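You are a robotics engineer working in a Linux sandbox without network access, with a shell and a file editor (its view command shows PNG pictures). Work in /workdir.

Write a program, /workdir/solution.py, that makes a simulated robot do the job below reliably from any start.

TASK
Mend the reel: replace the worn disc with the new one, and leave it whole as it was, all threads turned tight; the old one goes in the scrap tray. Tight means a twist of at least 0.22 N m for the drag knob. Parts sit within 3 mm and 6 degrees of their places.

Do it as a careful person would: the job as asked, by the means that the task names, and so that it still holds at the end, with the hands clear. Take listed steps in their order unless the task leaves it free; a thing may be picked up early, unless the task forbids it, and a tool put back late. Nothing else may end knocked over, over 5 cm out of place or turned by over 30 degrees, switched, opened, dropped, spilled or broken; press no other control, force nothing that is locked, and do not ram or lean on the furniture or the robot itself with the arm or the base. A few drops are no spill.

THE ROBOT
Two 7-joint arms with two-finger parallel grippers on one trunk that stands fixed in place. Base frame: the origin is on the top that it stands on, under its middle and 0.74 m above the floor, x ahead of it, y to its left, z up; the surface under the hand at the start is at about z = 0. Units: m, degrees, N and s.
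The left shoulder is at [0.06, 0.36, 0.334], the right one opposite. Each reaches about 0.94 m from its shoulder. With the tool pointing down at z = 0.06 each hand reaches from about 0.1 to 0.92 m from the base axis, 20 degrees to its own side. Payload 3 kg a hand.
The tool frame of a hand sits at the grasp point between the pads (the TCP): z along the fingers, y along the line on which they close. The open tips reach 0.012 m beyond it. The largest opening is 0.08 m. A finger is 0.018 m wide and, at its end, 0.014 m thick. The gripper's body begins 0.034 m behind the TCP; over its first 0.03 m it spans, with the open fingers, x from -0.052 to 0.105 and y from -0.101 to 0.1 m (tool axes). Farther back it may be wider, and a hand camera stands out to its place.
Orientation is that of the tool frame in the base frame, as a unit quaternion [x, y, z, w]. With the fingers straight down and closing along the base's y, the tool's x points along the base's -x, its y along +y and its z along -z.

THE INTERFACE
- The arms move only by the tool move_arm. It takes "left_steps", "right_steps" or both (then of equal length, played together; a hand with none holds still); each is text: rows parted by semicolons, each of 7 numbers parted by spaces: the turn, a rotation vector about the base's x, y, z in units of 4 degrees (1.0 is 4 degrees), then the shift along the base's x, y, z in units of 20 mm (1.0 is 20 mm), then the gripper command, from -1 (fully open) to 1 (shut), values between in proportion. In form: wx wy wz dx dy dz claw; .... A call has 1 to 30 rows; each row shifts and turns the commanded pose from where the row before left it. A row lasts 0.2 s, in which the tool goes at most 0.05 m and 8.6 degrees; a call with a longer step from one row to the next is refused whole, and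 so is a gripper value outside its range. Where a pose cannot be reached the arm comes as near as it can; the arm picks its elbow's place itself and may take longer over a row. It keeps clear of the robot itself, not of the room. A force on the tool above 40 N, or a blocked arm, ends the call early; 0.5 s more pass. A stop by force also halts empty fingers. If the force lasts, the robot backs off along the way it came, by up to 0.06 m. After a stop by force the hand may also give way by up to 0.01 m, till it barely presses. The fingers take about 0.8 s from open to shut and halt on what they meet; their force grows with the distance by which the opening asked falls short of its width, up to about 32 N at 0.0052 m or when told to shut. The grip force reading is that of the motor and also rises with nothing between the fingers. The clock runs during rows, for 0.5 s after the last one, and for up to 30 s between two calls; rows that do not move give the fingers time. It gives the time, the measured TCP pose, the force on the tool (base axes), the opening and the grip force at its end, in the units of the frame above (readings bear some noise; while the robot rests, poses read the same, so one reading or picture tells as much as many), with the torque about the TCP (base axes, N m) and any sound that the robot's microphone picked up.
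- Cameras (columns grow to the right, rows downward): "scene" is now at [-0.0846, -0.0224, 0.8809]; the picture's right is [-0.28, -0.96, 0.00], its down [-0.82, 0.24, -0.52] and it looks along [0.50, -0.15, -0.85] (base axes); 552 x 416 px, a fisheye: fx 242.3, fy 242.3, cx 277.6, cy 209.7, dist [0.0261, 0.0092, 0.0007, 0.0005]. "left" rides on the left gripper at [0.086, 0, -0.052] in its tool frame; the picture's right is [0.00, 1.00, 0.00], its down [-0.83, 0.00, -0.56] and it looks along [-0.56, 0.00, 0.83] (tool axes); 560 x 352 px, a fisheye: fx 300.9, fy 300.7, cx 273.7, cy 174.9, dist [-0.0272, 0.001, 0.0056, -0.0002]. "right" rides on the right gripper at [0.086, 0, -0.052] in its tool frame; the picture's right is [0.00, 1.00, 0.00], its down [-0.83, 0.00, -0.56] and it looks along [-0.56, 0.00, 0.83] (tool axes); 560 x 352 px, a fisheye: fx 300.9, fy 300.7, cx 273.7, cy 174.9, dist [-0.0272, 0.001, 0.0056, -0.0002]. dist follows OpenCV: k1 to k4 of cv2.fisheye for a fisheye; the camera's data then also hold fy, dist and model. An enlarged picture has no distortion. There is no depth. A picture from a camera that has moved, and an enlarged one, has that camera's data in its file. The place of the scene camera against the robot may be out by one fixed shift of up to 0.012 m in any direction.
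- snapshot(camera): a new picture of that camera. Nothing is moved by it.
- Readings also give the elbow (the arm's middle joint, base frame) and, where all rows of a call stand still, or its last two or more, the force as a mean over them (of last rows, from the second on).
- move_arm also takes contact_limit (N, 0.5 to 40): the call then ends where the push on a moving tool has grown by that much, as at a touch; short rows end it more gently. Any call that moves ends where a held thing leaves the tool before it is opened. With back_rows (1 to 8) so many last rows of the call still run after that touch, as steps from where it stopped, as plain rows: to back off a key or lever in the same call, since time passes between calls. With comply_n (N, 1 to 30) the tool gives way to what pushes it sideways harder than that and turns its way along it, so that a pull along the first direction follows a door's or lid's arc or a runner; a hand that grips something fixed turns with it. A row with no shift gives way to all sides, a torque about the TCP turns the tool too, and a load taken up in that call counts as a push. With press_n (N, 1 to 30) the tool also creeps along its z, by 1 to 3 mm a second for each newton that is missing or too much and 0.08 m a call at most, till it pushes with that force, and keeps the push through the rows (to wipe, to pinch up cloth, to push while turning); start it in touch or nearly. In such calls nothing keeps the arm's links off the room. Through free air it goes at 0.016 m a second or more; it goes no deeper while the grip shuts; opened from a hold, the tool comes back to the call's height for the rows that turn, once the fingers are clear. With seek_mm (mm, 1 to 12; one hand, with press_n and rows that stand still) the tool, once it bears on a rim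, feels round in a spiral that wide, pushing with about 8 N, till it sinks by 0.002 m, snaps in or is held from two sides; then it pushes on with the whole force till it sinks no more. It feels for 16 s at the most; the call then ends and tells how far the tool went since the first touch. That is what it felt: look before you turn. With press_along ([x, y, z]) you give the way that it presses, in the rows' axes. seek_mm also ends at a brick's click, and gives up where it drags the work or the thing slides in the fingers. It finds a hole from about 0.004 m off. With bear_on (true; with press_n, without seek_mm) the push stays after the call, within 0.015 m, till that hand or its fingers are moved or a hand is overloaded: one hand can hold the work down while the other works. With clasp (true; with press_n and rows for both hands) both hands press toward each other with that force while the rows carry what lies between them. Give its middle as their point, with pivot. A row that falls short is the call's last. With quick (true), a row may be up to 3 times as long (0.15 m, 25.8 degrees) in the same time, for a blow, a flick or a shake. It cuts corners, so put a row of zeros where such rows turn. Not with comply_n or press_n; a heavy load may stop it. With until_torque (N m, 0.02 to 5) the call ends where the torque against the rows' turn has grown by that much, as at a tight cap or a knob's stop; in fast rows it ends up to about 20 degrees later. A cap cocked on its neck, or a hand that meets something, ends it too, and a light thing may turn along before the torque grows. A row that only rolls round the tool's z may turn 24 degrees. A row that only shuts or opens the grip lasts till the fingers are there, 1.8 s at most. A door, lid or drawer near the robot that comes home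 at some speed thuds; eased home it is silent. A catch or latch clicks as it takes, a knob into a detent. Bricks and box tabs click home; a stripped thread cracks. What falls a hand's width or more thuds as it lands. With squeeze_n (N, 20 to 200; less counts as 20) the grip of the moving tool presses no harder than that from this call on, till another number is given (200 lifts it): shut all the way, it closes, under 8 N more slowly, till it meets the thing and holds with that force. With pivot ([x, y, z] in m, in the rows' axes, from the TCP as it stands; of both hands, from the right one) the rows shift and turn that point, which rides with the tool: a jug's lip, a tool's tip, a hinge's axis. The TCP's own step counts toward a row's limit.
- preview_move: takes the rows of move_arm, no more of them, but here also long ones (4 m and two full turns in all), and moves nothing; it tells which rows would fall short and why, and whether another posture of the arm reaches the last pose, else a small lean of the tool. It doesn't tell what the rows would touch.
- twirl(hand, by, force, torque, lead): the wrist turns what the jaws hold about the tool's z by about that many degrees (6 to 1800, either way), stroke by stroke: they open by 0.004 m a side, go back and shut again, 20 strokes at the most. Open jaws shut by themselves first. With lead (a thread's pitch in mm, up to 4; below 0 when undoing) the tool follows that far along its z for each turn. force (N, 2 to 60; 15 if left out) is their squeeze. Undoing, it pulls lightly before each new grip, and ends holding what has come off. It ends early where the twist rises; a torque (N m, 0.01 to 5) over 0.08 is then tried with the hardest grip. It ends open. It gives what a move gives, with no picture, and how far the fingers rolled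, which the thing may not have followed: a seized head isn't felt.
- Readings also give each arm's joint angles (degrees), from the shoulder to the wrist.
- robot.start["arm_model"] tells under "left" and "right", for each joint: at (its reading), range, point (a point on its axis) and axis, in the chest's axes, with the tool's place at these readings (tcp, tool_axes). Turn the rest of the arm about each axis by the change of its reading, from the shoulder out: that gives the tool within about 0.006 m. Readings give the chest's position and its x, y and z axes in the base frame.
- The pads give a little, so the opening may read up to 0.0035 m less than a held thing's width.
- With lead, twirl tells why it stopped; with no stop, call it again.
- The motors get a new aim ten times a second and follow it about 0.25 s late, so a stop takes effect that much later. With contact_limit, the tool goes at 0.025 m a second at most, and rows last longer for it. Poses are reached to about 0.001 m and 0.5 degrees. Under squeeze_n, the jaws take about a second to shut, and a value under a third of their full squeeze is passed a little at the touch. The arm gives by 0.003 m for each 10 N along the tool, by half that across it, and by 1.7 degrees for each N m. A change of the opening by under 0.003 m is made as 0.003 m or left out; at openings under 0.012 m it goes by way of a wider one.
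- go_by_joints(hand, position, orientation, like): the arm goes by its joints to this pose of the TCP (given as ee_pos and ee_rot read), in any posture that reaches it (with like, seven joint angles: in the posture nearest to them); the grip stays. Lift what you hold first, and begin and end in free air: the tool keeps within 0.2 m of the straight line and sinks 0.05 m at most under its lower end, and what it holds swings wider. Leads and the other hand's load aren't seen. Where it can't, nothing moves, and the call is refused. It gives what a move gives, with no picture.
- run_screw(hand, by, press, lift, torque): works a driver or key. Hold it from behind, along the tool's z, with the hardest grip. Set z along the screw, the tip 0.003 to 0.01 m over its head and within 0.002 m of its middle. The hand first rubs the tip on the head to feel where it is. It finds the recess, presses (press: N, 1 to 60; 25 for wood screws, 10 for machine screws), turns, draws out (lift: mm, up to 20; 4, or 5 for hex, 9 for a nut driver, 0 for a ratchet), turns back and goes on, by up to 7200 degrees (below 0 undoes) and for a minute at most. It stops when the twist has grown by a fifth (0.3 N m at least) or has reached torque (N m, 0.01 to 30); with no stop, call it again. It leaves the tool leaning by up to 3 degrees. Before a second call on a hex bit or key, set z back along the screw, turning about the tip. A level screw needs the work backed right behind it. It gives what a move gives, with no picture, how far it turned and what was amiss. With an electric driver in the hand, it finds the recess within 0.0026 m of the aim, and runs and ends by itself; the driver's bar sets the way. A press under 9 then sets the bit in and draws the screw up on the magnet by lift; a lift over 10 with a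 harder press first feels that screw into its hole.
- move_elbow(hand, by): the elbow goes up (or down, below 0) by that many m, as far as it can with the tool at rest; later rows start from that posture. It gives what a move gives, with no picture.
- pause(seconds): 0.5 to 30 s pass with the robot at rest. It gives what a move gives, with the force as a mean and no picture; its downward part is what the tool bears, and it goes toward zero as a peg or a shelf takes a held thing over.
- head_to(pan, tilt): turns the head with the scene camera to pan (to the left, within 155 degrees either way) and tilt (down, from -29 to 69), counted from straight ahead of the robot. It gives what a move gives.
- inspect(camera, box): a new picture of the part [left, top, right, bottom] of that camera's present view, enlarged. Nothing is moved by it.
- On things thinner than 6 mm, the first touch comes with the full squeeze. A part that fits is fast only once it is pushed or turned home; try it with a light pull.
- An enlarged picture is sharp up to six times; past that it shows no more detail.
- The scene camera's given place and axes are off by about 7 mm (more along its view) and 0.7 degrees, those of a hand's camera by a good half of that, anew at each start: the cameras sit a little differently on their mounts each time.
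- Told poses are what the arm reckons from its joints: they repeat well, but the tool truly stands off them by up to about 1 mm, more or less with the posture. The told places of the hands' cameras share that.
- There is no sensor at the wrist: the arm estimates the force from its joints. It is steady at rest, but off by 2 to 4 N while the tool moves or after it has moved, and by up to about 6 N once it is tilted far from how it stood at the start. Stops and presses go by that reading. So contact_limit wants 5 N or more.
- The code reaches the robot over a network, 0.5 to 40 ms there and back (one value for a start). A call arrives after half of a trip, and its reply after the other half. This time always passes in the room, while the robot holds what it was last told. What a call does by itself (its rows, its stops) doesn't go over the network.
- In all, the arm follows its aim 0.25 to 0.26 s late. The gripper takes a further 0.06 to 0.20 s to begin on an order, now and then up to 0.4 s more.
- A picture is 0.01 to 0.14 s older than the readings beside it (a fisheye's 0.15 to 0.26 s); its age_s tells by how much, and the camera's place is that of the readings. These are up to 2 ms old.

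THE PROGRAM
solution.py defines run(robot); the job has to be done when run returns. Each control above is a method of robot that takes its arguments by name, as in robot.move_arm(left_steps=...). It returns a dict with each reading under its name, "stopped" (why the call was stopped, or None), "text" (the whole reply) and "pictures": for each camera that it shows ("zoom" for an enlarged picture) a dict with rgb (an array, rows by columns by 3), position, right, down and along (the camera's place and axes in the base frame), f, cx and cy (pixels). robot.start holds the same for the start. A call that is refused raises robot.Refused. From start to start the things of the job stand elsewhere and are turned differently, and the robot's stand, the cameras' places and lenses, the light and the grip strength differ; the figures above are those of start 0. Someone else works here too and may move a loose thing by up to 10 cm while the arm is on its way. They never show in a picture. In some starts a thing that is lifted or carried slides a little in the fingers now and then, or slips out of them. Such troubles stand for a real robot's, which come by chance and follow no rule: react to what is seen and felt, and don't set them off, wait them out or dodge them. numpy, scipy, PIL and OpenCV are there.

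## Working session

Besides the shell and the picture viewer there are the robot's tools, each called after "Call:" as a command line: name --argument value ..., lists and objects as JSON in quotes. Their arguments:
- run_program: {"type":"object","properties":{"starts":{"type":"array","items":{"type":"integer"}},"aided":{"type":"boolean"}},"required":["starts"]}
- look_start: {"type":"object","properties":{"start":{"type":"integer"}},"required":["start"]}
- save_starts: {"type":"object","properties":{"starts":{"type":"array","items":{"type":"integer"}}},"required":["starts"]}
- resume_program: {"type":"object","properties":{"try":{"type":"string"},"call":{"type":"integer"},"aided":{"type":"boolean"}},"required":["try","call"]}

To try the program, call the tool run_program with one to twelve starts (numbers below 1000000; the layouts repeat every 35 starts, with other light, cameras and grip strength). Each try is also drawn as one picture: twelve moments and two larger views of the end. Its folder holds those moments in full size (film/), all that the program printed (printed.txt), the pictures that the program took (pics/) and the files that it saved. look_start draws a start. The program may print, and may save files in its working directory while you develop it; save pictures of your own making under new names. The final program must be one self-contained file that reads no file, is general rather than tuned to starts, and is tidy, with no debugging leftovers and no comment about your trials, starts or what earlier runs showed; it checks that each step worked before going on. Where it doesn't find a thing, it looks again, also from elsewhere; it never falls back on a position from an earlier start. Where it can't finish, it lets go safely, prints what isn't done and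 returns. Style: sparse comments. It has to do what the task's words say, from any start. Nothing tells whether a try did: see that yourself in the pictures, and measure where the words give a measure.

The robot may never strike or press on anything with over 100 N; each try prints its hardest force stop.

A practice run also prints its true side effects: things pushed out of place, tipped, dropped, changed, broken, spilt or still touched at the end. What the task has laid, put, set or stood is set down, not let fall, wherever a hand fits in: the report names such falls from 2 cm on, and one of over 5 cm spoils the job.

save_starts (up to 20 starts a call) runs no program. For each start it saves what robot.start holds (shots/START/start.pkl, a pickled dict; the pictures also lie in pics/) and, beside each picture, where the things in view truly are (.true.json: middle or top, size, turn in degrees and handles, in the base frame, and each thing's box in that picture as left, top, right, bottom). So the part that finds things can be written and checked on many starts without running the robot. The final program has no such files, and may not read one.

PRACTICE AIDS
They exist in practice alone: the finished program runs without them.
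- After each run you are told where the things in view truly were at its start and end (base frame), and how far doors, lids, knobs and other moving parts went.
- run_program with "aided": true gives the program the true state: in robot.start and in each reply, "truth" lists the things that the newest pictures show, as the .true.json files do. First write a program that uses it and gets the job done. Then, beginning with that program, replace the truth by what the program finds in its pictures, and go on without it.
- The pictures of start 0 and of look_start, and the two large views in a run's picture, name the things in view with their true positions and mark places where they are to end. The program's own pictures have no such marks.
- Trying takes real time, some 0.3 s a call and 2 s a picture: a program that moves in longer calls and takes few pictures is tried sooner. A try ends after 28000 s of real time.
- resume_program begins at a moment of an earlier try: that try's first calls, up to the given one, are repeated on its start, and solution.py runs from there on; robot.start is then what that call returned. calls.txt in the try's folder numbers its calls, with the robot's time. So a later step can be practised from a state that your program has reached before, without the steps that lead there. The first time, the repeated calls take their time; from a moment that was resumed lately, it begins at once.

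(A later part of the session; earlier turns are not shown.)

```bash
cd /workdir && cat src/job.py
```

```text
# The job

AHEAD_OF_ROBOT = np.array([0.25, -0.05, 15, 0, 0, 0])
HOVER = 0.048
STROKE = 240
TIGHT = 0.22


class Job:
    def __init__(self, robot):
        self.robot, self.readings = robot, dict(robot.start)
        self.left, self.right = self.arms = [Arm(robot, name, self.readings) for name in ("left", "right")]
        self.bench = Bench(self.arms)
        self.places = self.bench.places
        self.head, self.yaws, self.tight = None, {}, False
        self.unsure, self.lost, self.tries = False, set(), Counter()

    # Looking

    def locate(self, camera, thing, near, reach=0.12):
        """Looks for the thing round a place and notes where it is; tells whether it was seen."""
        view = camera.look(foot(near), reach + np.abs(thing.edges[:, :2]).max())
        place, likeness = view.seek(thing, near, reach, self.bench.ground)
        if thing in PARTS and (likeness < LIKENESS or apart(place, self.bench.reel) > 0.003):
            step = [0.0004, 0.0004, 8 * (thing.period > 0), 0.002, 0, 0]
            spindle = lattice([*self.bench.reel[:2], near[2], 0.068, 0, 0], [0, 0, thing.period / 2, 0.04, 0, 0], step)
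            guesses = [(place, likeness), view.match(thing, spindle, step),
                       view.match(thing, place[None], [0.004, 0.004, 6, 0.004, 12, 12])]
            place, likeness = guesses[np.argmax(np.add([guess[1] for guess in guesses], [0, 0.05, -0.12]))]
        seen = likeness > LIKENESS * (0.6 if camera.arm and camera.arm.hold else 1)
        if seen:
            self.places[thing] = place
        return seen

    def find(self, arm, thing):
        """The place of a thing that should be under the hand."""
        arm.camera.calibrate()
        if not any(self.locate(camera, thing, self.places[thing]) for camera in (arm.camera, self.head)):
            self.lost.add(thing)
            raise Mishap(f"the {thing.name} is not where it was")
        return self.places[thing]

    def search(self, thing, near, reach=0.12):
        """Looks all over the bench, nearest first: from the head, then from the hands."""
        spots = [near, *sorted(self.bench.grid(0.2), key=lambda spot: apart(spot, near))]
        if self.locate(self.head, thing, near, reach):
            spots[0] = self.places[thing]
        if any(self.locate(self.head, thing, spot) for spot in spots):
            return
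        for spot in spots:
            goals = [[[*local([*spot[:2], yaw], off), 0.14, yaw, 0]] for yaw in range(0, 360, 30) for off in (0, 0.08)]
            for arm in self.arms:
                with suppress(OutOfReach):
                    self.make_way(arm)
                    self.bench.reach(arm, goals, 0.08)
                    arm.open(0.08)
                    if self.locate(arm.camera, thing, spot):
                        return
                    break
        raise Trouble(f"the {thing.name} is nowhere to be seen")

    def read_yaws(self):
        """Notes how the parts on the spindle are turned."""
        view = self.head.look(foot(self.seat(CRANK)), 0.1)
        for part in self.bench.stack:
            place, likeness = view.seek(part, self.places[part], 0.012)
            if likeness > 0.7 * LIKENESS:
                self.places[part][2] = place[2]

    def survey(self):
        self.make_way()
        for pan in (-15, -40, 10):
            self.readings.update(self.robot.head_to(pan=pan, tilt=69))
            self.head = Camera(self.robot, "scene", self.robot.snapshot(camera="scene")["pictures"]["scene"])
            view = self.head.look(foot(AHEAD_OF_ROBOT), 0.52)
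            reel, likeness = view.seek(REEL, AHEAD_OF_ROBOT, 0.3)
            reel, likeness = self.head.look(foot(reel), 0.15).match(REEL, reel[None], [0.004, 0.004, 1, 0.008, 0, 0])
            if likeness > 0.8 * LIKENESS:
                break
        else:
            raise Trouble("the reel is nowhere to be seen")
        self.head.position[2] -= reel[3]
        self.places[REEL] = reel * [1, 1, 1, 0, 0, 0]
        self.yaws = dict.fromkeys(PARTS, reel[2] + 90)
        self.places.update({part: self.seat(part) for part in PARTS if part is not NEW})
        self.read_yaws()
        self.yaws.update({part: self.places[part][2] for part in self.bench.stack})
        for thing in (LEAFLET, TRAY, NEW):
            self.search(thing, self.bench.reel, 0.4)
        self.left.open(KNOB.width + 0.014)
        for height, reach in ((LEAFLET_TOP + 0.04, 0.06), (0.16, 0.02)):
            self.centre_on_reel(self.left, height, reach)

    def centre_on_reel(self, arm, height, reach):
        """Finds the spindle from two opposite sides, and shifts all that the head has seen to match."""
        goals = [[[*self.bench.reel[:2], height, yaw + turn, 0] for turn in (0, way)]
                 for yaw in range(0, 360, 30) for way in (-180, 180)]
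        for _ in range(3):
            found = []
            goal = self.bench.reach(arm, goals, 0.06, self.bench.random.random(len(goals)) / 5)
            arm.camera.calibrate()
            for turn in (0, goal[1, 3] - goal[0, 3]):
                arm.swing(turned(goal[0], turn), turn)
                view = arm.camera.look(foot(self.seat(CRANK)), SPOOL.radius + reach)
                found.append(view.seek(SPOOL, self.places[SPOOL], reach))
            if min(likeness for _, likeness in found) > 0.8 * LIKENESS:
                shift = np.mean([place[:2] for place, _ in found], 0) - self.bench.reel[:2]
                for place in [self.head.position, *self.places.values()]:
                    place[:2] += shift
                return
        raise Trouble("the hand's camera doesn't find the spool")

    def take_stock(self):
        self.make_way()
        for thing in (LEAFLET, TRAY, *PARTS):
            if thing in self.lost:
                self.search(thing, self.places[thing])
                self.lost.remove(thing)
            elif thing not in self.bench.stack:
                self.locate(self.head, thing, self.places[thing])
        self.read_yaws()
        self.unsure = False

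    def seat(self, part):
        return np.r_[self.bench.reel[:2], self.yaws[part], part.seat, 0, 0]

    def seated(self, part):
        error = self.places[part] - self.seat(part)
        aligned = part is not CRANK or abs(wrap(error[2], CRANK.period)) < 4.5
        return abs(error[3]) < 0.0025 and aligned and (part is not KNOB or self.tight)

    def scrapped(self):
        if WORN not in self.places or TRAY not in self.places:
            return False
        inside = placed([block(0, 0, 0, TRAY_HALF - WORN.radius)], self.places[TRAY])[0]
        return flat_gap(self.places[WORN], inside) < 0.002 and self.places[WORN][3] < 0.012

    # Handling

    def make_way(self, worker=None):
        """Takes the arms to rest, all but the one that is to work."""
        for arm in self.arms:
            if arm is not worker and np.linalg.norm(arm.aim - REST[arm.name]) > 0.02:
                self.bench.reach(arm, [[[*REST[arm.name], yaw, 0]] for yaw in (150, 180, 210)], 0.08)

    def withdraw(self):
        for arm in self.arms:
            if not arm.hold and arm.claw > 0.9:
                arm.open(arm.read("opening") + 0.012)
            height = self.bench.headroom(arm)
            if height > arm.aim[2]:
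                arm.lift(height)

    def descent(self, hold, place, yaw):
        """The poses over a place and at it."""
        pose = hold.pose(place, yaw)
        by_reel = apart(place, self.bench.reel) < 0.09
        return [raised(pose, SPINDLE_TIP + 0.022 - place[3] if by_reel else HOVER), pose]

    def grasps(self, part, leans):
        place, yaws = self.places[part], self.places[part][2] + np.arange(0, 360, part.flats or 15)
        if part in self.bench.stack:
            leans = [part.lean]
            if part.lean:
                yaws = self.bench.reel[2] + np.array([90, -90])
        goals = [self.descent(Hold.planned(part, lean), place, yaw) for yaw in yaws for lean in leans]
        if part is KNOB and part in self.bench.stack:
            goals = [[*goal, turned(goal[1], STROKE)] for goal in goals]
        return goals

    def pick(self, arm, part, leans):
        self.make_way(arm)
        for _ in range(4):
            expected, threaded = self.places[part], part in self.bench.stack
            opening = part.width + (0.005 if threaded and part.lean else 0.014)
            arm.open(opening)
            hover = self.bench.reach(arm, self.grasps(part, leans), opening, 0, self.bench.around(part, expected))[0]
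            place = self.find(arm, part)
            turn = wrap(place[2] - hover[3], part.flats) if part.flats else 0
            if np.linalg.norm(foot(place - expected)) < 0.006 and abs(turn) < 8:
                break
        else:
            raise Mishap(f"the {part.name} doesn't keep its place")
        hold = Hold.planned(part, hover[4])
        pose = hold.pose(place, hover[3] + turn)
        if threaded and part is KNOB:
            pose[:2] = self.bench.reel[:2]
        hold.droop = part.radius * np.radians(np.linalg.norm(place[4:]))
        arm.lower(pose)
        if arm.height > pose[2] + 0.004 + hold.droop:
            raise Mishap(f"the fingers don't get down round the {part.name}")
        hold.ahead = local([0, 0, -pose[3]], *(place[:2] - arm.read("ee_pos")[:2]))[0]
        hold.twist = place[2] - pose[3]
        if threaded and part is KNOB:
            self.unscrew(arm, pose)
        else:
            arm.grip(part)
        arm.hold = hold
        del self.places[part]
        if not arm.lift(hover[2]):
            raise Mishap(f"the {part.name} catches on something")

    def take(self, part, arms=None):
        """Picks the part up, in the way that it is fitted if that can be done, or else in any way."""
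        for arm in arms or self.arms:
            for leans in ([part.lean], [0, 20, 35]):
                with suppress(OutOfReach):
                    self.pick(arm, part, leans)
                    return arm
        raise OutOfReach(f"no hand gets at the {part.name}")

    def release(self, arm, hover):
        part = arm.hold.part
        self.places[part] = arm.hold.place(arm.pose)
        arm.open(part.width + (0.005 if part.lean else 0.009))
        if not arm.lift(hover[2]):
            raise Mishap("the hand catches on something")
        self.find(arm, part)

    def parking(self, hold):
        """Goals, opening and costs for setting a part down on the bench."""
        spots, costs = self.bench.free_spots(hold.part)
        return [self.descent(hold, spot, spot[2]) for spot in spots], hold.part.width + 0.016, costs

    def reserve_room(self):
        for part in (SPOOL, CRANK):
            hold = Hold.planned(part, 0)
            for goal, *_ in self.bench.rank(self.left, *self.parking(hold), self.bench.blocks())[:1]:
                self.bench.reserved[part] = hold.place(goal[1])

    def park(self, arm):
        self.bench.reserved.pop(arm.hold.part, None)
        for last in (False, False, True):
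            hover, pose = self.bench.reach(arm, *self.parking(arm.hold))
            if arm.set_down(pose[2]) < SLIDE + arm.hold.droop or last:
                return self.release(arm, hover)
            self.bench.shunned.append(block(*pose[:2], 0, radius=0.03))
            arm.lift(hover[2])

    def clear(self, part):
        """Picks up a part that lies on something else, or first what is in the way of that."""
        try:
            self.take(part)
        except OutOfReach:
            if not self.bench.stack or apart(self.places[part], self.bench.reel) > 0.12:
                raise
            self.take(self.bench.stack[-1])

    def scrap(self, part):
        arm = self.take(part, self.arms[::-1] if self.tries[self.scrap, part] % 2 else self.arms)
        spots = lattice([0, 0, 0], [0.015, 0.008, 170], [0.015, 0.008, 10])
        for _ in range(4):
            tray = self.places[TRAY] + [0, 0, 0, TRAY_FLOOR, 0, 0]
            goals = [self.descent(arm.hold, np.r_[local(tray, x, y), tray[2:]], tray[2] + yaw) for x, y, yaw in spots]
            costs, blocks = 5 * np.hypot(*spots.T[:2]), self.bench.around(part, tray)
            hover, pose = self.bench.reach(arm, goals, part.width + 0.007, costs, blocks)
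            if apart(self.find(arm, TRAY), tray) < 0.003:
                break
        if arm.set_down(pose[2]) > SLIDE + arm.hold.droop:
            raise Mishap(f"the {part.name} doesn't get down into the tray")
        self.release(arm, hover)
        self.find(arm, TRAY)

    def fit(self, part):
        arm, seat = self.take(part), self.seat(part)
        hold = arm.hold
        if arm is not self.left or hold.lean != part.lean:
            return self.park(arm)
        turns = np.arange(0, 360, 180 if part.lean else part.period or 30)
        yaw = self.bench.reel[2] + 90 if part.lean else seat[2] - hold.twist
        goals = [self.descent(hold, seat, yaw + turn) for turn in turns]
        if part is KNOB:
            goals = [[*goal, turned(goal[1], -STROKE)] for goal in goals]
        costs = 0.5 * (turns > 0) * (part in (SPOOL, CRANK))
        hover, pose = self.bench.reach(arm, goals, part.width + 0.006, costs, self.bench.around(part, seat))[:2]
        arm.lower(raised(hover, -0.01))
        height = pose[2] + THREAD * (part is KNOB)
        if arm.set_down(height) > SLIDE and (not arm.press(seek_mm=4) or arm.set_down(height) > SLIDE):
            raise Mishap(f"the {part.name} doesn't go down the spindle")
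        if part is KNOB:
            self.screw_on(arm, np.r_[seat[:2], pose[2:]])
            arm.lift(hover[2])
            self.find(arm, KNOB)
            self.unsure = True
        else:
            self.release(arm, hover)

    # The drag knob

    def unscrew(self, arm, pose):
        self.tight = False
        for stroke in range(1, 16):
            arm.grip(KNOB)
            arm.roll(STROKE, 24)
            if arm.tug() and arm.lift(SPINDLE_TIP + 0.005 + KNOB.grip):
                return
            arm.open(KNOB.width + 0.014)
            arm.swing(raised(pose, min(stroke * PITCH * STROKE / 360, THREAD)), -STROKE)
        raise Mishap("the drag knob doesn't come off")

    def screw_on(self, arm, pose):
        arm.move(raised(pose, arm.height - 0.001 - pose[2]))
        arm.roll(-STROKE, 16, press_n=5, press_along=[0, 0, -1])
        if arm.tug():
            raise Mishap("the drag knob hasn't caught the thread")
        self.places[KNOB] = self.seat(KNOB)
        arm.open(KNOB.width + 0.014)
        for stroke in range(1, 16):
            arm.swing(raised(pose, max(THREAD - stroke * PITCH * STROKE / 360, 0)), STROKE)
            arm.grip(KNOB, 25)
            self.tight = self.tighten(arm, pose[3] - STROKE)
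            arm.open(KNOB.width + 0.014)
            if self.tight:
                return
        raise Mishap("the drag knob doesn't get tight")

    def tighten(self, arm, end):
        """Turns the knob till the tool's yaw is end, or till it is tight; tells whether it is.

        One reading of the twist is too rough, so each stop is checked in small steps. The lobes pry the jaws apart
        at about twice the twist asked for, which also keeps the thread from stripping.
        """
        pried = arm.read("opening") + 0.0004
        for _ in range(8):
            twists = []
            for most, options in [(STROKE, {"until_torque": 0.3})] + [(6, {})] * 6:
                rest = (arm.pose[3] - end + 30) % 360 - 30
                if rest < 1:
                    return False
                arm.roll(-min(rest, most), 12, **options)
                twists.append(arm.read("ft_torque")[2])
                if arm.read("opening") > pried or sum(twists[-4:]) / 4 > 2 * TIGHT:
                    return True
        return False

    # The order of work

    def next_step(self):
        """What is to be done next, and to what, going by where things are; None once all is done."""
        stack = self.bench.stack
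        for part in PARTS:
            place = self.places[part]
            astray = part not in stack and (place[3] > 0.006 or place[4:].any())
            if astray and not (part is WORN and self.scrapped()) and self.tries[self.clear, part] < 4:
                return self.clear, part
        if stack != BUILD[:len(stack)] or not all(self.seated(part) for part in stack):
            return self.scrap if stack[-1] is WORN else self.take, stack[-1]
        if not self.scrapped() and (self.tries[self.scrap, WORN] < 4 or stack == BUILD):
            return self.scrap, WORN
        return (self.fit, BUILD[len(stack)]) if stack != BUILD else None

    def work(self):
        self.survey()
        self.reserve_room()
        for _ in range(15):
            try:
                self.withdraw()
                while True:
                    for arm in self.arms:
                        if arm.hold:
                            self.park(arm)
                    if self.unsure:
                        self.take_stock()
                    step = self.next_step()
                    if not step:
                        return self.make_way()
                    self.tries[step] += 1
                    if self.tries[step] > 7:
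                        raise Trouble(f"the {step[1].name} doesn't get where it should")
                    step[0](step[1])
            except (Mishap, self.robot.Refused) as mishap:
                self.note(mishap)
        raise Trouble("too much has gone wrong")

    def note(self, mishap):
        print(f"Setback: {mishap}.")
        self.unsure = True
        if isinstance(mishap, Dropped):
            self.places[mishap.part] = mishap.place * [1, 1, 1, 0, 0, 0]
            self.lost.add(mishap.part)

    def give_up(self, reason):
        for arm in self.arms:
            with suppress(Mishap, self.robot.Refused):
                if arm.hold:
                    hover = arm.pose
                    arm.set_down(arm.hold.part.grip)
                    self.release(arm, hover)
        with suppress(Mishap, self.robot.Refused):
            self.withdraw()
            self.make_way()
        stack = self.bench.stack
        undone = [f"fitting the {part.name}" for part in BUILD if part not in stack or not self.seated(part)]
        undone += ["scrapping the worn disc"] * (not self.scrapped())
        print(f"Stopped, as {reason}. Not done: {', '.join(undone) or 'the last look'}.")


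def run(robot):
    job = Job(robot)
    try:
        job.work()
        print("The new disc is in, the drag knob is tight and the worn disc lies in the scrap tray.")
    except (Trouble, Mishap, robot.Refused) as reason:
        job.give_up(reason)
```

```bash
cd /workdir && cat src/head.py src/things.py src/see.py src/arm.py
```

```text
"""Replace the worn drag disc of the reel: strip the spindle, swap the discs, build the reel up again.

A pose of a tool is (x, y, z, yaw, lean); a place of a thing is (x, y, yaw, z, tilt about x, tilt about y).
Units are metres and degrees, but radians for joints.
"""
from collections import Counter
from contextlib import suppress
from dataclasses import dataclass, replace

import cv2
import numpy as np
from scipy.spatial.transform import Rotation


class Trouble(Exception):
    """The job can't go on."""


class Mishap(Exception):
    """A step went wrong and can be tried again."""


class OutOfReach(Mishap):
    pass


class Dropped(Mishap):
    def __init__(self, part, place):
        super().__init__(f"the {part.name} left the fingers")
        self.part, self.place = part, place


# Geometry

def wrap(angle, period=360):
    return (angle + period / 2) % period - period / 2


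def apart(a, b):
    return np.hypot(a[0] - b[0], a[1] - b[1])


def local(place, x, y=0.0):
    """A point given in the frame of a place."""
    c, s = np.cos(np.radians(place[2])), np.sin(np.radians(place[2]))
    return np.array([place[0] + c * x - s * y, place[1] + s * x + c * y])


def foot(places):
    return places[..., [0, 1, 3]]


def raised(pose, height):
    return np.asarray(pose, float) + [0, 0, height, 0, 0]


def turned(pose, angle):
    return np.asarray(pose, float) + [0, 0, 0, angle, 0]


def rotation(vectors):
    v = np.asarray(vectors, float)
    return Rotation.from_rotvec(v.reshape(-1, 3)).as_matrix().reshape(v.shape + (3,))


def frames(places):
    angles = np.radians(places[..., [4, 5, 2]])
    return rotation(angles * [1, 1, 0]) @ rotation(angles * [0, 0, 1])


def attitude(yaw, lean):
    """Tool axes. Yaw is the heading of the tool's x; lean raises the camera's side."""
    yaw, lean = np.radians(yaw), np.radians(lean)
    c, s, cl, sl = np.cos(yaw), np.sin(yaw), np.cos(lean), np.sin(lean)
    x = np.stack([c * cl, s * cl, sl + 0 * c], -1)
    z = np.stack([c * sl, s * sl, -cl + 0 * c], -1)
    return np.stack([x, np.cross(z, x), z], -1)


def legs(path, count):
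    """The paths with each leg cut into count steps."""
    steps = np.linspace(path[..., :-1, :], path[..., 1:, :], count + 1, axis=-2)[..., 1:, :]
    return np.concatenate([path[..., :1, :], steps.reshape(path.shape[:-2] + (-1, 5))], -2)


def lattice(place, reach, step):
    axes = [p + s * np.arange(-round(r / s), round(r / s) + 1) if r else [p] for p, r, s in zip(place, reach, step)]
    return np.stack(np.meshgrid(*axes), -1).reshape(-1, len(axes))


def block(x, y, top, half=(0, 0), radius=0, yaw=0):
    """An obstacle that stands on the bench: a rectangle with rounded corners."""
    return [x, y, top, *half, radius, yaw]


def placed(blocks, place):
    return [block(*local(place, *b[:2]), b[2] + place[3], b[3:5], b[5], b[6] + place[2]) for b in blocks]


def flat_gap(points, obstacle):
    x, y, _, half_x, half_y, radius, yaw = np.float32(obstacle)
    dx, dy, c, s = points[..., 0] - x, points[..., 1] - y, np.cos(np.radians(yaw)), np.sin(np.radians(yaw))
    u = np.maximum(np.abs(dx * c + dy * s) - half_x, 0)
    v = np.maximum(np.abs(dy * c - dx * s) - half_y, 0)
    return np.sqrt(u * u + v * v) - radius


def gap_to_blocks(balls, blocks):
    square = np.ones_like(balls[..., 0])
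    for b in blocks:
        square = np.minimum(square, np.maximum(flat_gap(balls, b), 0) ** 2 + np.maximum(balls[..., 2] - b[2], 0) ** 2)
    return (np.sqrt(square) - balls[..., 3]).min(-1)


def gap_between(balls, others):
    a, b = balls[..., :3], np.swapaxes(others[..., :3], -1, -2)
    square = (a * a).sum(-1, keepdims=True) + (b * b).sum(-2, keepdims=True) - 2 * a @ b
    return (np.sqrt(np.abs(square)) - balls[..., 3:] - others[..., None, :, 3]).min((-1, -2))


def carried(balls, tcp, tool):
    centres = tcp[..., None, :] + balls[:, :3] @ np.swapaxes(tool, -1, -2)
    return np.concatenate([centres, np.broadcast_to(balls[:, 3:], centres[..., :1].shape)], -1).astype(np.float32)


def ring(radius, z, count, x=0.0, y=0.0):
    """Edge samples (point and direction) of a level circle."""
    c, s = np.cos(np.arange(count) * 2 * np.pi / count), np.sin(np.arange(count) * 2 * np.pi / count)
    return np.c_[x + radius * c, y + radius * s, z + 0 * c, -s, c, 0 * c]


def line(a, b, count):
    along = np.subtract(b, a)
    return np.c_[np.linspace(a, b, 2 * count + 1)[1::2], np.tile(along / np.linalg.norm(along), (count, 1))]


def repeated(count, *edges):
    turns = rotation(np.outer(np.arange(count), [0, 0, 2 * np.pi / count]))
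    return (np.concatenate(edges).reshape(-1, 3) @ turns).reshape(-1, 6)


def mirrored(*edges):
    return np.concatenate([e * [1, side, 1, 1, side, 1] for e in edges for side in (1, -1)])


# The things of the job, each in its own frame

@dataclass(eq=False)
class Thing:
    name: str
    solids: list
    edges: np.ndarray
    period: float  # the turn after which it looks the same; 0 if it is round
    patch: np.ndarray
    warmth: tuple  # the range of log(red / blue) over the patch


@dataclass(eq=False)
class Part(Thing):
    seat: float  # the height of its foot on the reel
    radius: float
    grip: float  # the height of the TCP over its foot
    width: float  # the opening that holds it
    flats: float = 0  # the turn from one pair of faces to the next; 0 if any yaw will do
    lean: float = 0


WARM, GREY, BLUE = (0.27, 9), (-0.6, 0.3), (-9, -0.25)
SPINDLE_TIP, CRANK_ARM = 0.107, 0.05
PITCH, THREAD = 0.001, 0.006
TRAY_HALF, TRAY_FLOOR = np.array([0.065, 0.05]), 0.004
LEAFLET_TOP = 0.265

KNOB = Part(
    "drag knob", seat=0.098, radius=0.022, grip=0.0205, width=0.040, flats=60,
    solids=[block(0, 0, 0.023, radius=0.022)],
    edges=np.r_[ring(0.0106, 0.0225, 24),
                repeated(6, mirrored(line((0.0125, 0.0036, 0.02), (0.02, 0.0036, 0.02), 3)),
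                         line((0.0207, -0.002, 0.0195), (0.0207, 0.002, 0.0195), 2))],
    period=60, patch=ring(0.008, 0.022, 6), warmth=GREY)
COLLAR = Part(
    "brass collar", seat=0.087, radius=0.0105, grip=0.014, width=0.0203,
    solids=[block(0, 0, 0.011, radius=0.0105)],
    edges=np.r_[ring(0.01, 0.011, 24), ring(0.0059, 0.011, 16), ring(0.0105, 0.001, 12)],
    period=0, patch=np.r_[ring(0.008, 0.011, 3), ring(0.008, 0.003, 6), ring(0, 0.009, 1)], warmth=WARM)
CRANK = Part(
    "crank", seat=0.078, radius=0.0125, grip=0.0138, width=0.0243, flats=180,
    solids=[block(0, 0, 0.009, radius=0.0125), block(0, 0, 0.006, (CRANK_ARM, 0), 0.007),
            *(block(x, 0, 0.026, radius=0.009) for x in (-CRANK_ARM, CRANK_ARM))],
    edges=np.r_[ring(0.0056, 0.009, 10), ring(0.0128, 0.009, 16),
                repeated(2, mirrored(line((0.015, 0.0064, 0.0052), (0.04, 0.0064, 0.0052), 4)),
                         ring(0.0082, 0.023, 10, CRANK_ARM), ring(0.005, 0.0265, 6, CRANK_ARM))],
    period=180, patch=line((-0.04, 0, 0.006), (0.04, 0, 0.006), 8), warmth=GREY)
SPOOL = Part(
    "spool", seat=0.038, radius=0.051, grip=0.0395, width=0.0321,
    solids=[block(0, 0, 0.026, radius=0.051), block(0, 0, 0.04, radius=0.017)],
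    edges=np.r_[repeated(10, ring(0.006, 0.0267, 5, 0.034)), ring(0.0508, 0.026, 24), ring(0.0168, 0.0397, 16),
                ring(0.006, 0.0397, 8)],
    period=36, patch=ring(0.013, 0.04, 6), warmth=GREY)
WORN = Part(
    "worn disc", seat=0.028, radius=0.027, grip=0.0165, width=0.053, lean=35,
    solids=[block(0, 0, 0.01, radius=0.027)],
    edges=np.r_[ring(0.0266, 0.01, 32), ring(0.0123, 0.01, 20), ring(0.0102, 0.01, 12), ring(0.0058, 0.009, 12)],
    period=0, patch=ring(0.019, 0.01, 6), warmth=GREY)
NEW = replace(WORN, name="new disc", warmth=WARM)
BUILD = [NEW, SPOOL, CRANK, COLLAR, KNOB]
PARTS = [WORN, *BUILD]

RAILINGS = [block(0.5, 0, 0.18, (0.1, 1)), block(0, -0.69, 0.18, (1, 0.1))]
REEL = Thing(
    "reel",
    solids=[block(0, 0, 0.02, (0.075, 0.085)), block(0, 0, 0.028, radius=0.057), block(0, 0, SPINDLE_TIP, radius=0.005),
            block(0.066, 0, 0.056, (0.009, 0.04)), block(-0.057, 0, 0.062, (0, 0.016), 0.003), *RAILINGS],
    edges=np.r_[ring(0.0508, 0.064, 30),
                repeated(2, line((0.075, -0.08, 0.019), (0.075, 0.08, 0.019), 10),
                         line((-0.07, 0.085, 0.019), (0.07, 0.085, 0.019), 10),
                         mirrored(ring(0.0048, 0.021, 6, 0.0625, 0.0725)))],
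    period=180, patch=ring(0.045, 0.064, 6), warmth=GREY)
TRAY = Thing(
    "scrap tray",
    solids=[block(0, 0, TRAY_FLOOR, TRAY_HALF), *(block(x, 0, 0.022, (0, 0.048), 0.002) for x in (-0.063, 0.063)),
            *(block(0, y, 0.022, (0.063, 0), 0.002) for y in (-0.048, 0.048))],
    edges=repeated(2, line((0.065, -0.042, 0.021), (0.065, 0.042, 0.021), 14),
                   line((-0.057, 0.05, 0.021), (0.057, 0.05, 0.021), 18)),
    period=180, patch=mirrored(line((-0.06, 0.038, 0.015), (0.06, 0.038, 0.015), 4)), warmth=BLUE)
LEAFLET = Thing(
    "leaflet",
    solids=[block(0.0965 + 0.0077 * i, 0, LEAFLET_TOP * (i + 1) / 10, (0.0965 - 0.0077 * i, 0.215)) for i in range(10)],
    edges=np.r_[line((0, -0.21, 0.003), (0, 0.21, 0.003), 30),
                line((0.154, -0.21, LEAFLET_TOP), (0.154, 0.21, LEAFLET_TOP), 20),
                mirrored(line((0, 0.21, 0), (0.154, 0.21, LEAFLET_TOP), 20))],
    period=90, patch=line((0.05, -0.2, 0.1), (0.05, 0.2, 0.1), 8), warmth=GREY)


# Seeing

LIKENESS = 0.45
FINGERTIP = np.r_[line((8.8, 2, 9.1), (8.8, 13, 9.1), 7), line((8.8, 2, -5.8), (8.8, 8, -5.8), 4),
                  line((-8.8, 1, -5.6), (-8.8, 7, -5.6), 4), line((8, 8.3, -5.5), (-8, 8.3, -5.5), 6),
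                  line((8.8, 9.3, 9), (8.8, 9.3, -5), 8), line((8.8, 14.2, 9), (8.8, 14.2, -5), 6)]
FINGERTIP[:, :3] /= 1000


def sample(image, at, outside=0):
    return cv2.remap(image, np.float32(at.real), np.float32(at.imag), cv2.INTER_LINEAR, borderValue=outside)


def batches(places):
    return np.array_split(places, len(places) // 4000 + 1)


class View:
    """An enlarged picture. Pixel positions and directions are complex numbers."""

    def __init__(self, picture, position, axes):
        self.picture, self.position, self.axes = picture, position, axes
        colour = np.log(cv2.GaussianBlur(np.float32(picture["rgb"]), (0, 0), 0.7) + 20)
        across, down = (cv2.Sobel(colour, -1, *order, scale=1 / 8) for order in ((1, 0), (0, 1)))
        self.tensor = np.stack([across ** 2 - down ** 2, 2 * across * down, across ** 2 + down ** 2], 2).sum(3)
        self.warmth = colour[..., 0] - colour[..., 2]

    def pixel(self, place):
        """The size of a pixel at that place."""
        return np.linalg.norm(foot(place) - self.position) / self.picture["f"]

    def project(self, points, places):
        turn, shift = np.float32(self.axes.T @ frames(places)), np.float32((foot(places) - self.position) @ self.axes)
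        x, y, z = np.moveaxis(np.tensordot(turn, np.float32(points).T, 1) + shift[..., None], -2, 0)
        scale = self.picture["f"] / np.maximum(z, 0.001)
        return (self.picture["cx"] + x * scale) + 1j * (self.picture["cy"] + y * scale)

    def has_colour(self, thing, places):
        warmth = np.concatenate([sample(self.warmth, self.project(thing.patch[:, :3], some), np.nan)
                                 for some in batches(places)])
        return (np.nansum(warmth - thing.warmth[0], 1) > 0) & (np.nansum(warmth - thing.warmth[1], 1) < 0)

    def likeness(self, thing, places, blur):
        """How well the thing's edges, at each of the places, run along edges of the picture: 1 at best, 0 by chance."""
        blur = max(blur / self.pixel(places.mean(0)), 0.6)
        tensor = cv2.GaussianBlur(self.tensor, (0, 0), blur) * np.float32(1 + blur)
        found = tensor[..., :2] / (tensor[..., 2:] + 0.04 * np.sqrt(tensor[..., 2:]) + 1e-4)
        points, along = np.split(thing.edges, 2, 1)
        scores = np.zeros(len(places))
        for some in batches(np.flatnonzero(self.has_colour(thing, places))):
            if len(some):
                at, ahead = np.split(self.project(np.r_[points, points + 0.001 * along], places[some]), 2, 1)
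                normal = 1j * (ahead - at) / (np.abs(ahead - at) + 1e-6)
                scores[some] = (sample(found, at).view(np.complex64)[..., 0] * normal.conj() ** 2).real.mean(1)
        return scores

    def match(self, thing, places, step):
        """The best match near the given places, which lie a step apart, and its likeness."""
        step, random = np.array(step, float), np.random.default_rng(0)
        pace, seeds = foot(step).max(), []
        places = places[np.argsort(-self.likeness(thing, places, pace / 2))[:3000]]
        while len(seeds) < 32 and len(places):
            seeds.append(places[0])
            places = places[(np.abs(places - places[0]) > 1.5 * step + 1e-6).any(1)]
        seeds = np.array(seeds)
        for size in np.geomspace(0.6, min(0.3 * self.pixel(seeds[0]) / pace, 0.2), 14):
            trials = seeds[:, None] + size * step * np.r_[np.zeros((1, 6)), random.normal(size=(79, 6))]
            scores = self.likeness(thing, trials.reshape(-1, 6), 0.7 * size * pace).reshape(-1, 80)
            order = np.argsort(-scores.max(1))[:max(len(seeds) * 4 // 5, 4)]
            seeds = trials[order, scores.argmax(1)[order]]
        return seeds[0], scores.max()

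    def seek(self, thing, near, reach, ground=None):
        """The best match of the upright thing within reach of a place."""
        pace = max(np.linalg.norm(thing.edges[:, :2], axis=1).mean() / 10, 0.002)
        step = [pace, pace, 8 * (thing.period > 0), 0, 0, 0]
        places = lattice(near * [1, 1, 1, 1, 0, 0], [reach, reach, thing.period / 2, 0, 0, 0], step)
        places = ground(thing, places) if ground else places
        return self.match(thing, places, step) if len(places) else (near, 0)


class Camera:
    """A camera, with its position and axes on what carries it: an arm's tool, or else the base."""

    def __init__(self, robot, name, picture, arm=None):
        self.robot, self.name, self.lens, self.arm = robot, name, picture, arm
        origin, frame = self.carrier()
        self.position = (picture["position"] - origin) @ frame
        self.axes = frame.T @ np.array([picture[key] for key in ("right", "down", "along")]).T
        self.calibrated = False

    def carrier(self):
        return (self.arm.read("ee_pos"), self.arm.tool) if self.arm else (np.zeros(3), np.eye(3))

    def look(self, point, radius):
        origin, frame = self.carrier()
        position, axes = origin + frame @ self.position, frame @ self.axes
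        ray, size = (point - position) @ axes, np.array(self.lens["rgb"].shape[1::-1])
        aside = np.linalg.norm(ray[:2]) + 1e-9
        middle = [self.lens["cx"], self.lens["cy"]] + self.lens["f"] * np.arctan2(aside, ray[2]) * ray[:2] / aside
        half = np.clip(self.lens["f"] * np.arctan2(radius, np.linalg.norm(ray)), 46, size.min() / 2)
        middle = np.clip(middle, half, size - half)
        box = [int(round(v)) for v in np.r_[middle - half, middle + half]]
        return View(self.robot.inspect(camera=self.name, box=box)["pictures"]["zoom"], position, axes)

    def calibrate(self):
        """Finds, once, where a hand's camera sits from where it sees the fingers."""
        if self.calibrated:
            return
        before, step, shifts = self.arm.read("opening"), np.array([1, 1, 0, 1, 0, 0]) * 0.0015, []
        for opening in (0.032, 0.044, before):
            self.arm.open(opening)
            tcp, tool = self.carrier()
            tips = mirrored(FINGERTIP + [0, self.arm.read("opening") / 2, 0, 0, 0, 0]).reshape(-1, 3) @ tool.T
            fingers = Thing("fingers", [], tips.reshape(-1, 6), 0, tips[:1], (-9, 9))
            near = lattice([*tcp[:2], 0, tcp[2], 0, 0], 10 * step, step)
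            place, likeness = self.look(tcp, 0.055).match(fingers, near, step)
            if likeness > LIKENESS:
                shifts.append((foot(place) - tcp) @ tool)
        if shifts:
            self.position, self.calibrated = self.position - np.median(shifts, 0), True


@dataclass
class Hold:
    """How a part sits in the fingers."""
    part: Part
    lean: float
    ahead: float  # from the TCP to its axis
    twist: float = 0  # its yaw less the tool's
    droop: float = 0  # how much lower its rim hangs for being askew

    @classmethod
    def planned(cls, part, lean):
        return cls(part, lean, 0.004 * (lean > 0))

    def place(self, pose):
        """The part's place with the tool at that pose."""
        return np.r_[local(pose[[0, 1, 3]], self.ahead), pose[3] + self.twist, pose[2] - self.part.grip, 0, 0]

    def pose(self, place, yaw):
        """The tool's pose with the part at that place."""
        height = place[3] + self.part.grip + 0.003 * (self.lean > self.part.lean)
        return np.r_[local([*place[:2], yaw], -self.ahead), height, yaw, self.lean]

    def balls(self):
        """Spheres round the part's foot, in tool axes."""
        part = self.part
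        rim = ring(part.radius - 0.008, 0, 12)[:, :3]
        spine = np.outer(np.linspace(-1, 1, 7), [CRANK_ARM if part is CRANK else part.radius / 2, 0, 0])
        centres = np.r_[rim, rim / 2, spine] + [self.ahead, 0, 0.008 - part.grip]
        return np.c_[centres @ attitude(0, self.lean), np.full(len(centres), 0.012)]


class Arm:
    def __init__(self, robot, name, readings):
        self.robot, self.name, self.readings = robot, name, readings
        self.chain = Chain(robot.start["arm_model"][name], np.array(readings["chest position"]))
        self.camera = Camera(robot, name, robot.start["pictures"][name], self)
        self.claw, self.hold = -1.0, None
        self.aim, self.aim_tool = self.read("ee_pos"), self.tool
        x, y = SHOULDER[name]
        self.foot = [block(x, y, 0.33, radius=0.06), block(x - 0.04, y, 0.14, (0.04, 0), 0.075)]

    def read(self, key):
        return np.array(self.readings[f"{self.name}_{key}"], float)

    @property
    def joints(self):
        return np.radians(self.read("joint angles"))

    @property
    def tool(self):
        return Rotation.from_quat(self.read("ee_rot")).as_matrix()

    @property
    def height(self):
        return self.read("ee_pos")[2]

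    @property
    def pose(self):
        """The commanded pose, from which all rows count."""
        x = self.aim_tool[:, 0]
        return np.r_[self.aim, np.degrees([np.arctan2(x[1], x[0]), np.arcsin(x[2])])]

    def update(self, reply, by_rows=True):
        """Takes in the reply to a move; tells whether the move ran to its end."""
        self.readings.update(reply)
        done = not reply["stopped"] and "out of reach" not in reply["text"]
        if not (done and by_rows):
            self.aim, self.aim_tool = self.read("ee_pos"), self.tool
        if self.hold and (self.read("opening") < 0.6 * self.hold.part.width or self.read("gripper_force") < 8):
            hold, self.hold = self.hold, None
            raise Dropped(hold.part, hold.place(self.pose))
        return done

    def steps(self, poses):
        poses = np.array(poses)
        tools = np.concatenate([[self.aim_tool], attitude(poses[:, 3], poses[:, 4])])
        turns = Rotation.from_matrix(tools[1:] @ tools[:-1].transpose(0, 2, 1)).as_rotvec(degrees=True)
        return np.c_[turns, np.diff([self.aim, *poses[:, :3]], axis=0)]

    def rows(self, steps):
        rows = np.c_[steps / [4, 4, 4, 0.02, 0.02, 0.02], np.full(len(steps), self.claw)]
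        return {f"{self.name}_steps": "; ".join(" ".join(f"{v:.4f}" for v in row) for row in rows)}

    def play(self, steps, **options):
        """Runs the steps (turn in degrees, shift in metres); tells whether all of them ran."""
        for some in np.split(np.array(steps, float), range(30, len(steps), 30)):
            reply = self.robot.move_arm(**self.rows(some), **options)
            for step in some:
                self.aim, self.aim_tool = self.aim + step[3:], rotation(np.radians(step[:3])) @ self.aim_tool
            if not self.update(reply, "press_n" not in options):
                return False
        return True

    def can_follow(self, path):
        try:
            return "short" not in self.robot.preview_move(**self.rows(self.steps(legs(path, 3))))["text"]
        except self.robot.Refused:
            return False

    def follow(self, path, step=None, **options):
        poses, step = [], step or (0.016 if self.hold else 0.026)
        for a, b in zip(path, path[1:]):
            length, turn = np.linalg.norm(b[:3] - a[:3]), np.linalg.norm(b[3:] - a[3:])
            if length or turn or not poses:
                poses += [*np.linspace(a, b, int(max(length / step, turn / 7.5)) + 2)[1:], b]
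        done = self.play(self.steps(poses), **options)
        if not options:
            self.aim = (self.aim + self.read("ee_pos")) / 2
        return done

    def take_posture(self, pose, joints):
        orientation = Rotation.from_matrix(attitude(*pose[3:])).as_quat()
        try:
            reply = self.robot.go_by_joints(hand=self.name, position=pose[:3].tolist(),
                                            orientation=orientation.tolist(), like=np.degrees(joints).tolist())
        except self.robot.Refused:
            return False
        return self.update(reply, by_rows=False)

    def nearest(self, pose):
        return turned(pose, 360 * round((self.pose[3] - pose[3]) / 360))

    def move(self, pose, step=None, **options):
        return self.follow([self.pose, self.nearest(pose)], step, **options)

    def lower(self, pose):
        """Lines up over the pose and sinks to it, unless something is in the way."""
        pose = self.nearest(pose)
        return self.follow([self.pose, raised(pose, 0.8 * (self.aim[2] - pose[2])), pose], 0.004, contact_limit=8)

    def lift(self, height):
        return self.move(raised(self.pose, height - self.aim[2]), 0.005, contact_limit=12)

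    def tug(self):
        """Pulls up lightly; tells whether the tool rose."""
        before = self.height
        self.play([[0, 0, 0, 0, 0, 0.002]] * 2)
        return self.height > before + 0.0025

    def press(self, **options):
        """Presses down for a moment; tells whether the tool sank."""
        before = self.height
        self.play(np.zeros((8, 6)), press_n=8, press_along=[0, 0, -1], **options)
        return self.height < before - 0.002

    def set_down(self, height):
        """Sinks till the held part bears, which it should at that height; gives how much higher it does."""
        for _ in range(4):
            self.move(raised(self.pose, height - SLIDE - self.aim[2]), 0.002, contact_limit=6)
            if self.height < height + 0.0015 or not self.press():
                break
        return self.height - height

    def roll(self, angle, rate, **options):
        """Turns about the upright tool's axis and follows the thread."""
        count = int(abs(angle) / rate) + 1
        return self.play(np.tile([0, 0, angle, 0, 0, angle / 360 * PITCH], (count, 1)) / count, **options)

    def swing(self, pose, angle):
        """Turns the open hand by about that angle, to a pose nearby."""
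        angle += wrap(pose[3] - self.pose[3] - angle)
        count = int(abs(angle) / 24) + 1
        self.play([*self.steps([turned(pose, -angle)]), *[[0, 0, angle / count, 0, 0, 0]] * count, [0] * 6])
        self.aim = (self.aim + self.read("ee_pos")) / 2

    def open(self, width):
        self.claw, self.hold = 1 - 2 * min(width, 0.08) / 0.08, None
        self.play(np.zeros((2, 6)))

    def grip(self, part, squeeze=30):
        self.claw = 1.0
        self.play(np.zeros((3, 6)), squeeze_n=squeeze)
        if abs(self.read("opening") - part.width) > 0.003:
            raise Mishap(f"the fingers have missed the {part.name}")
```

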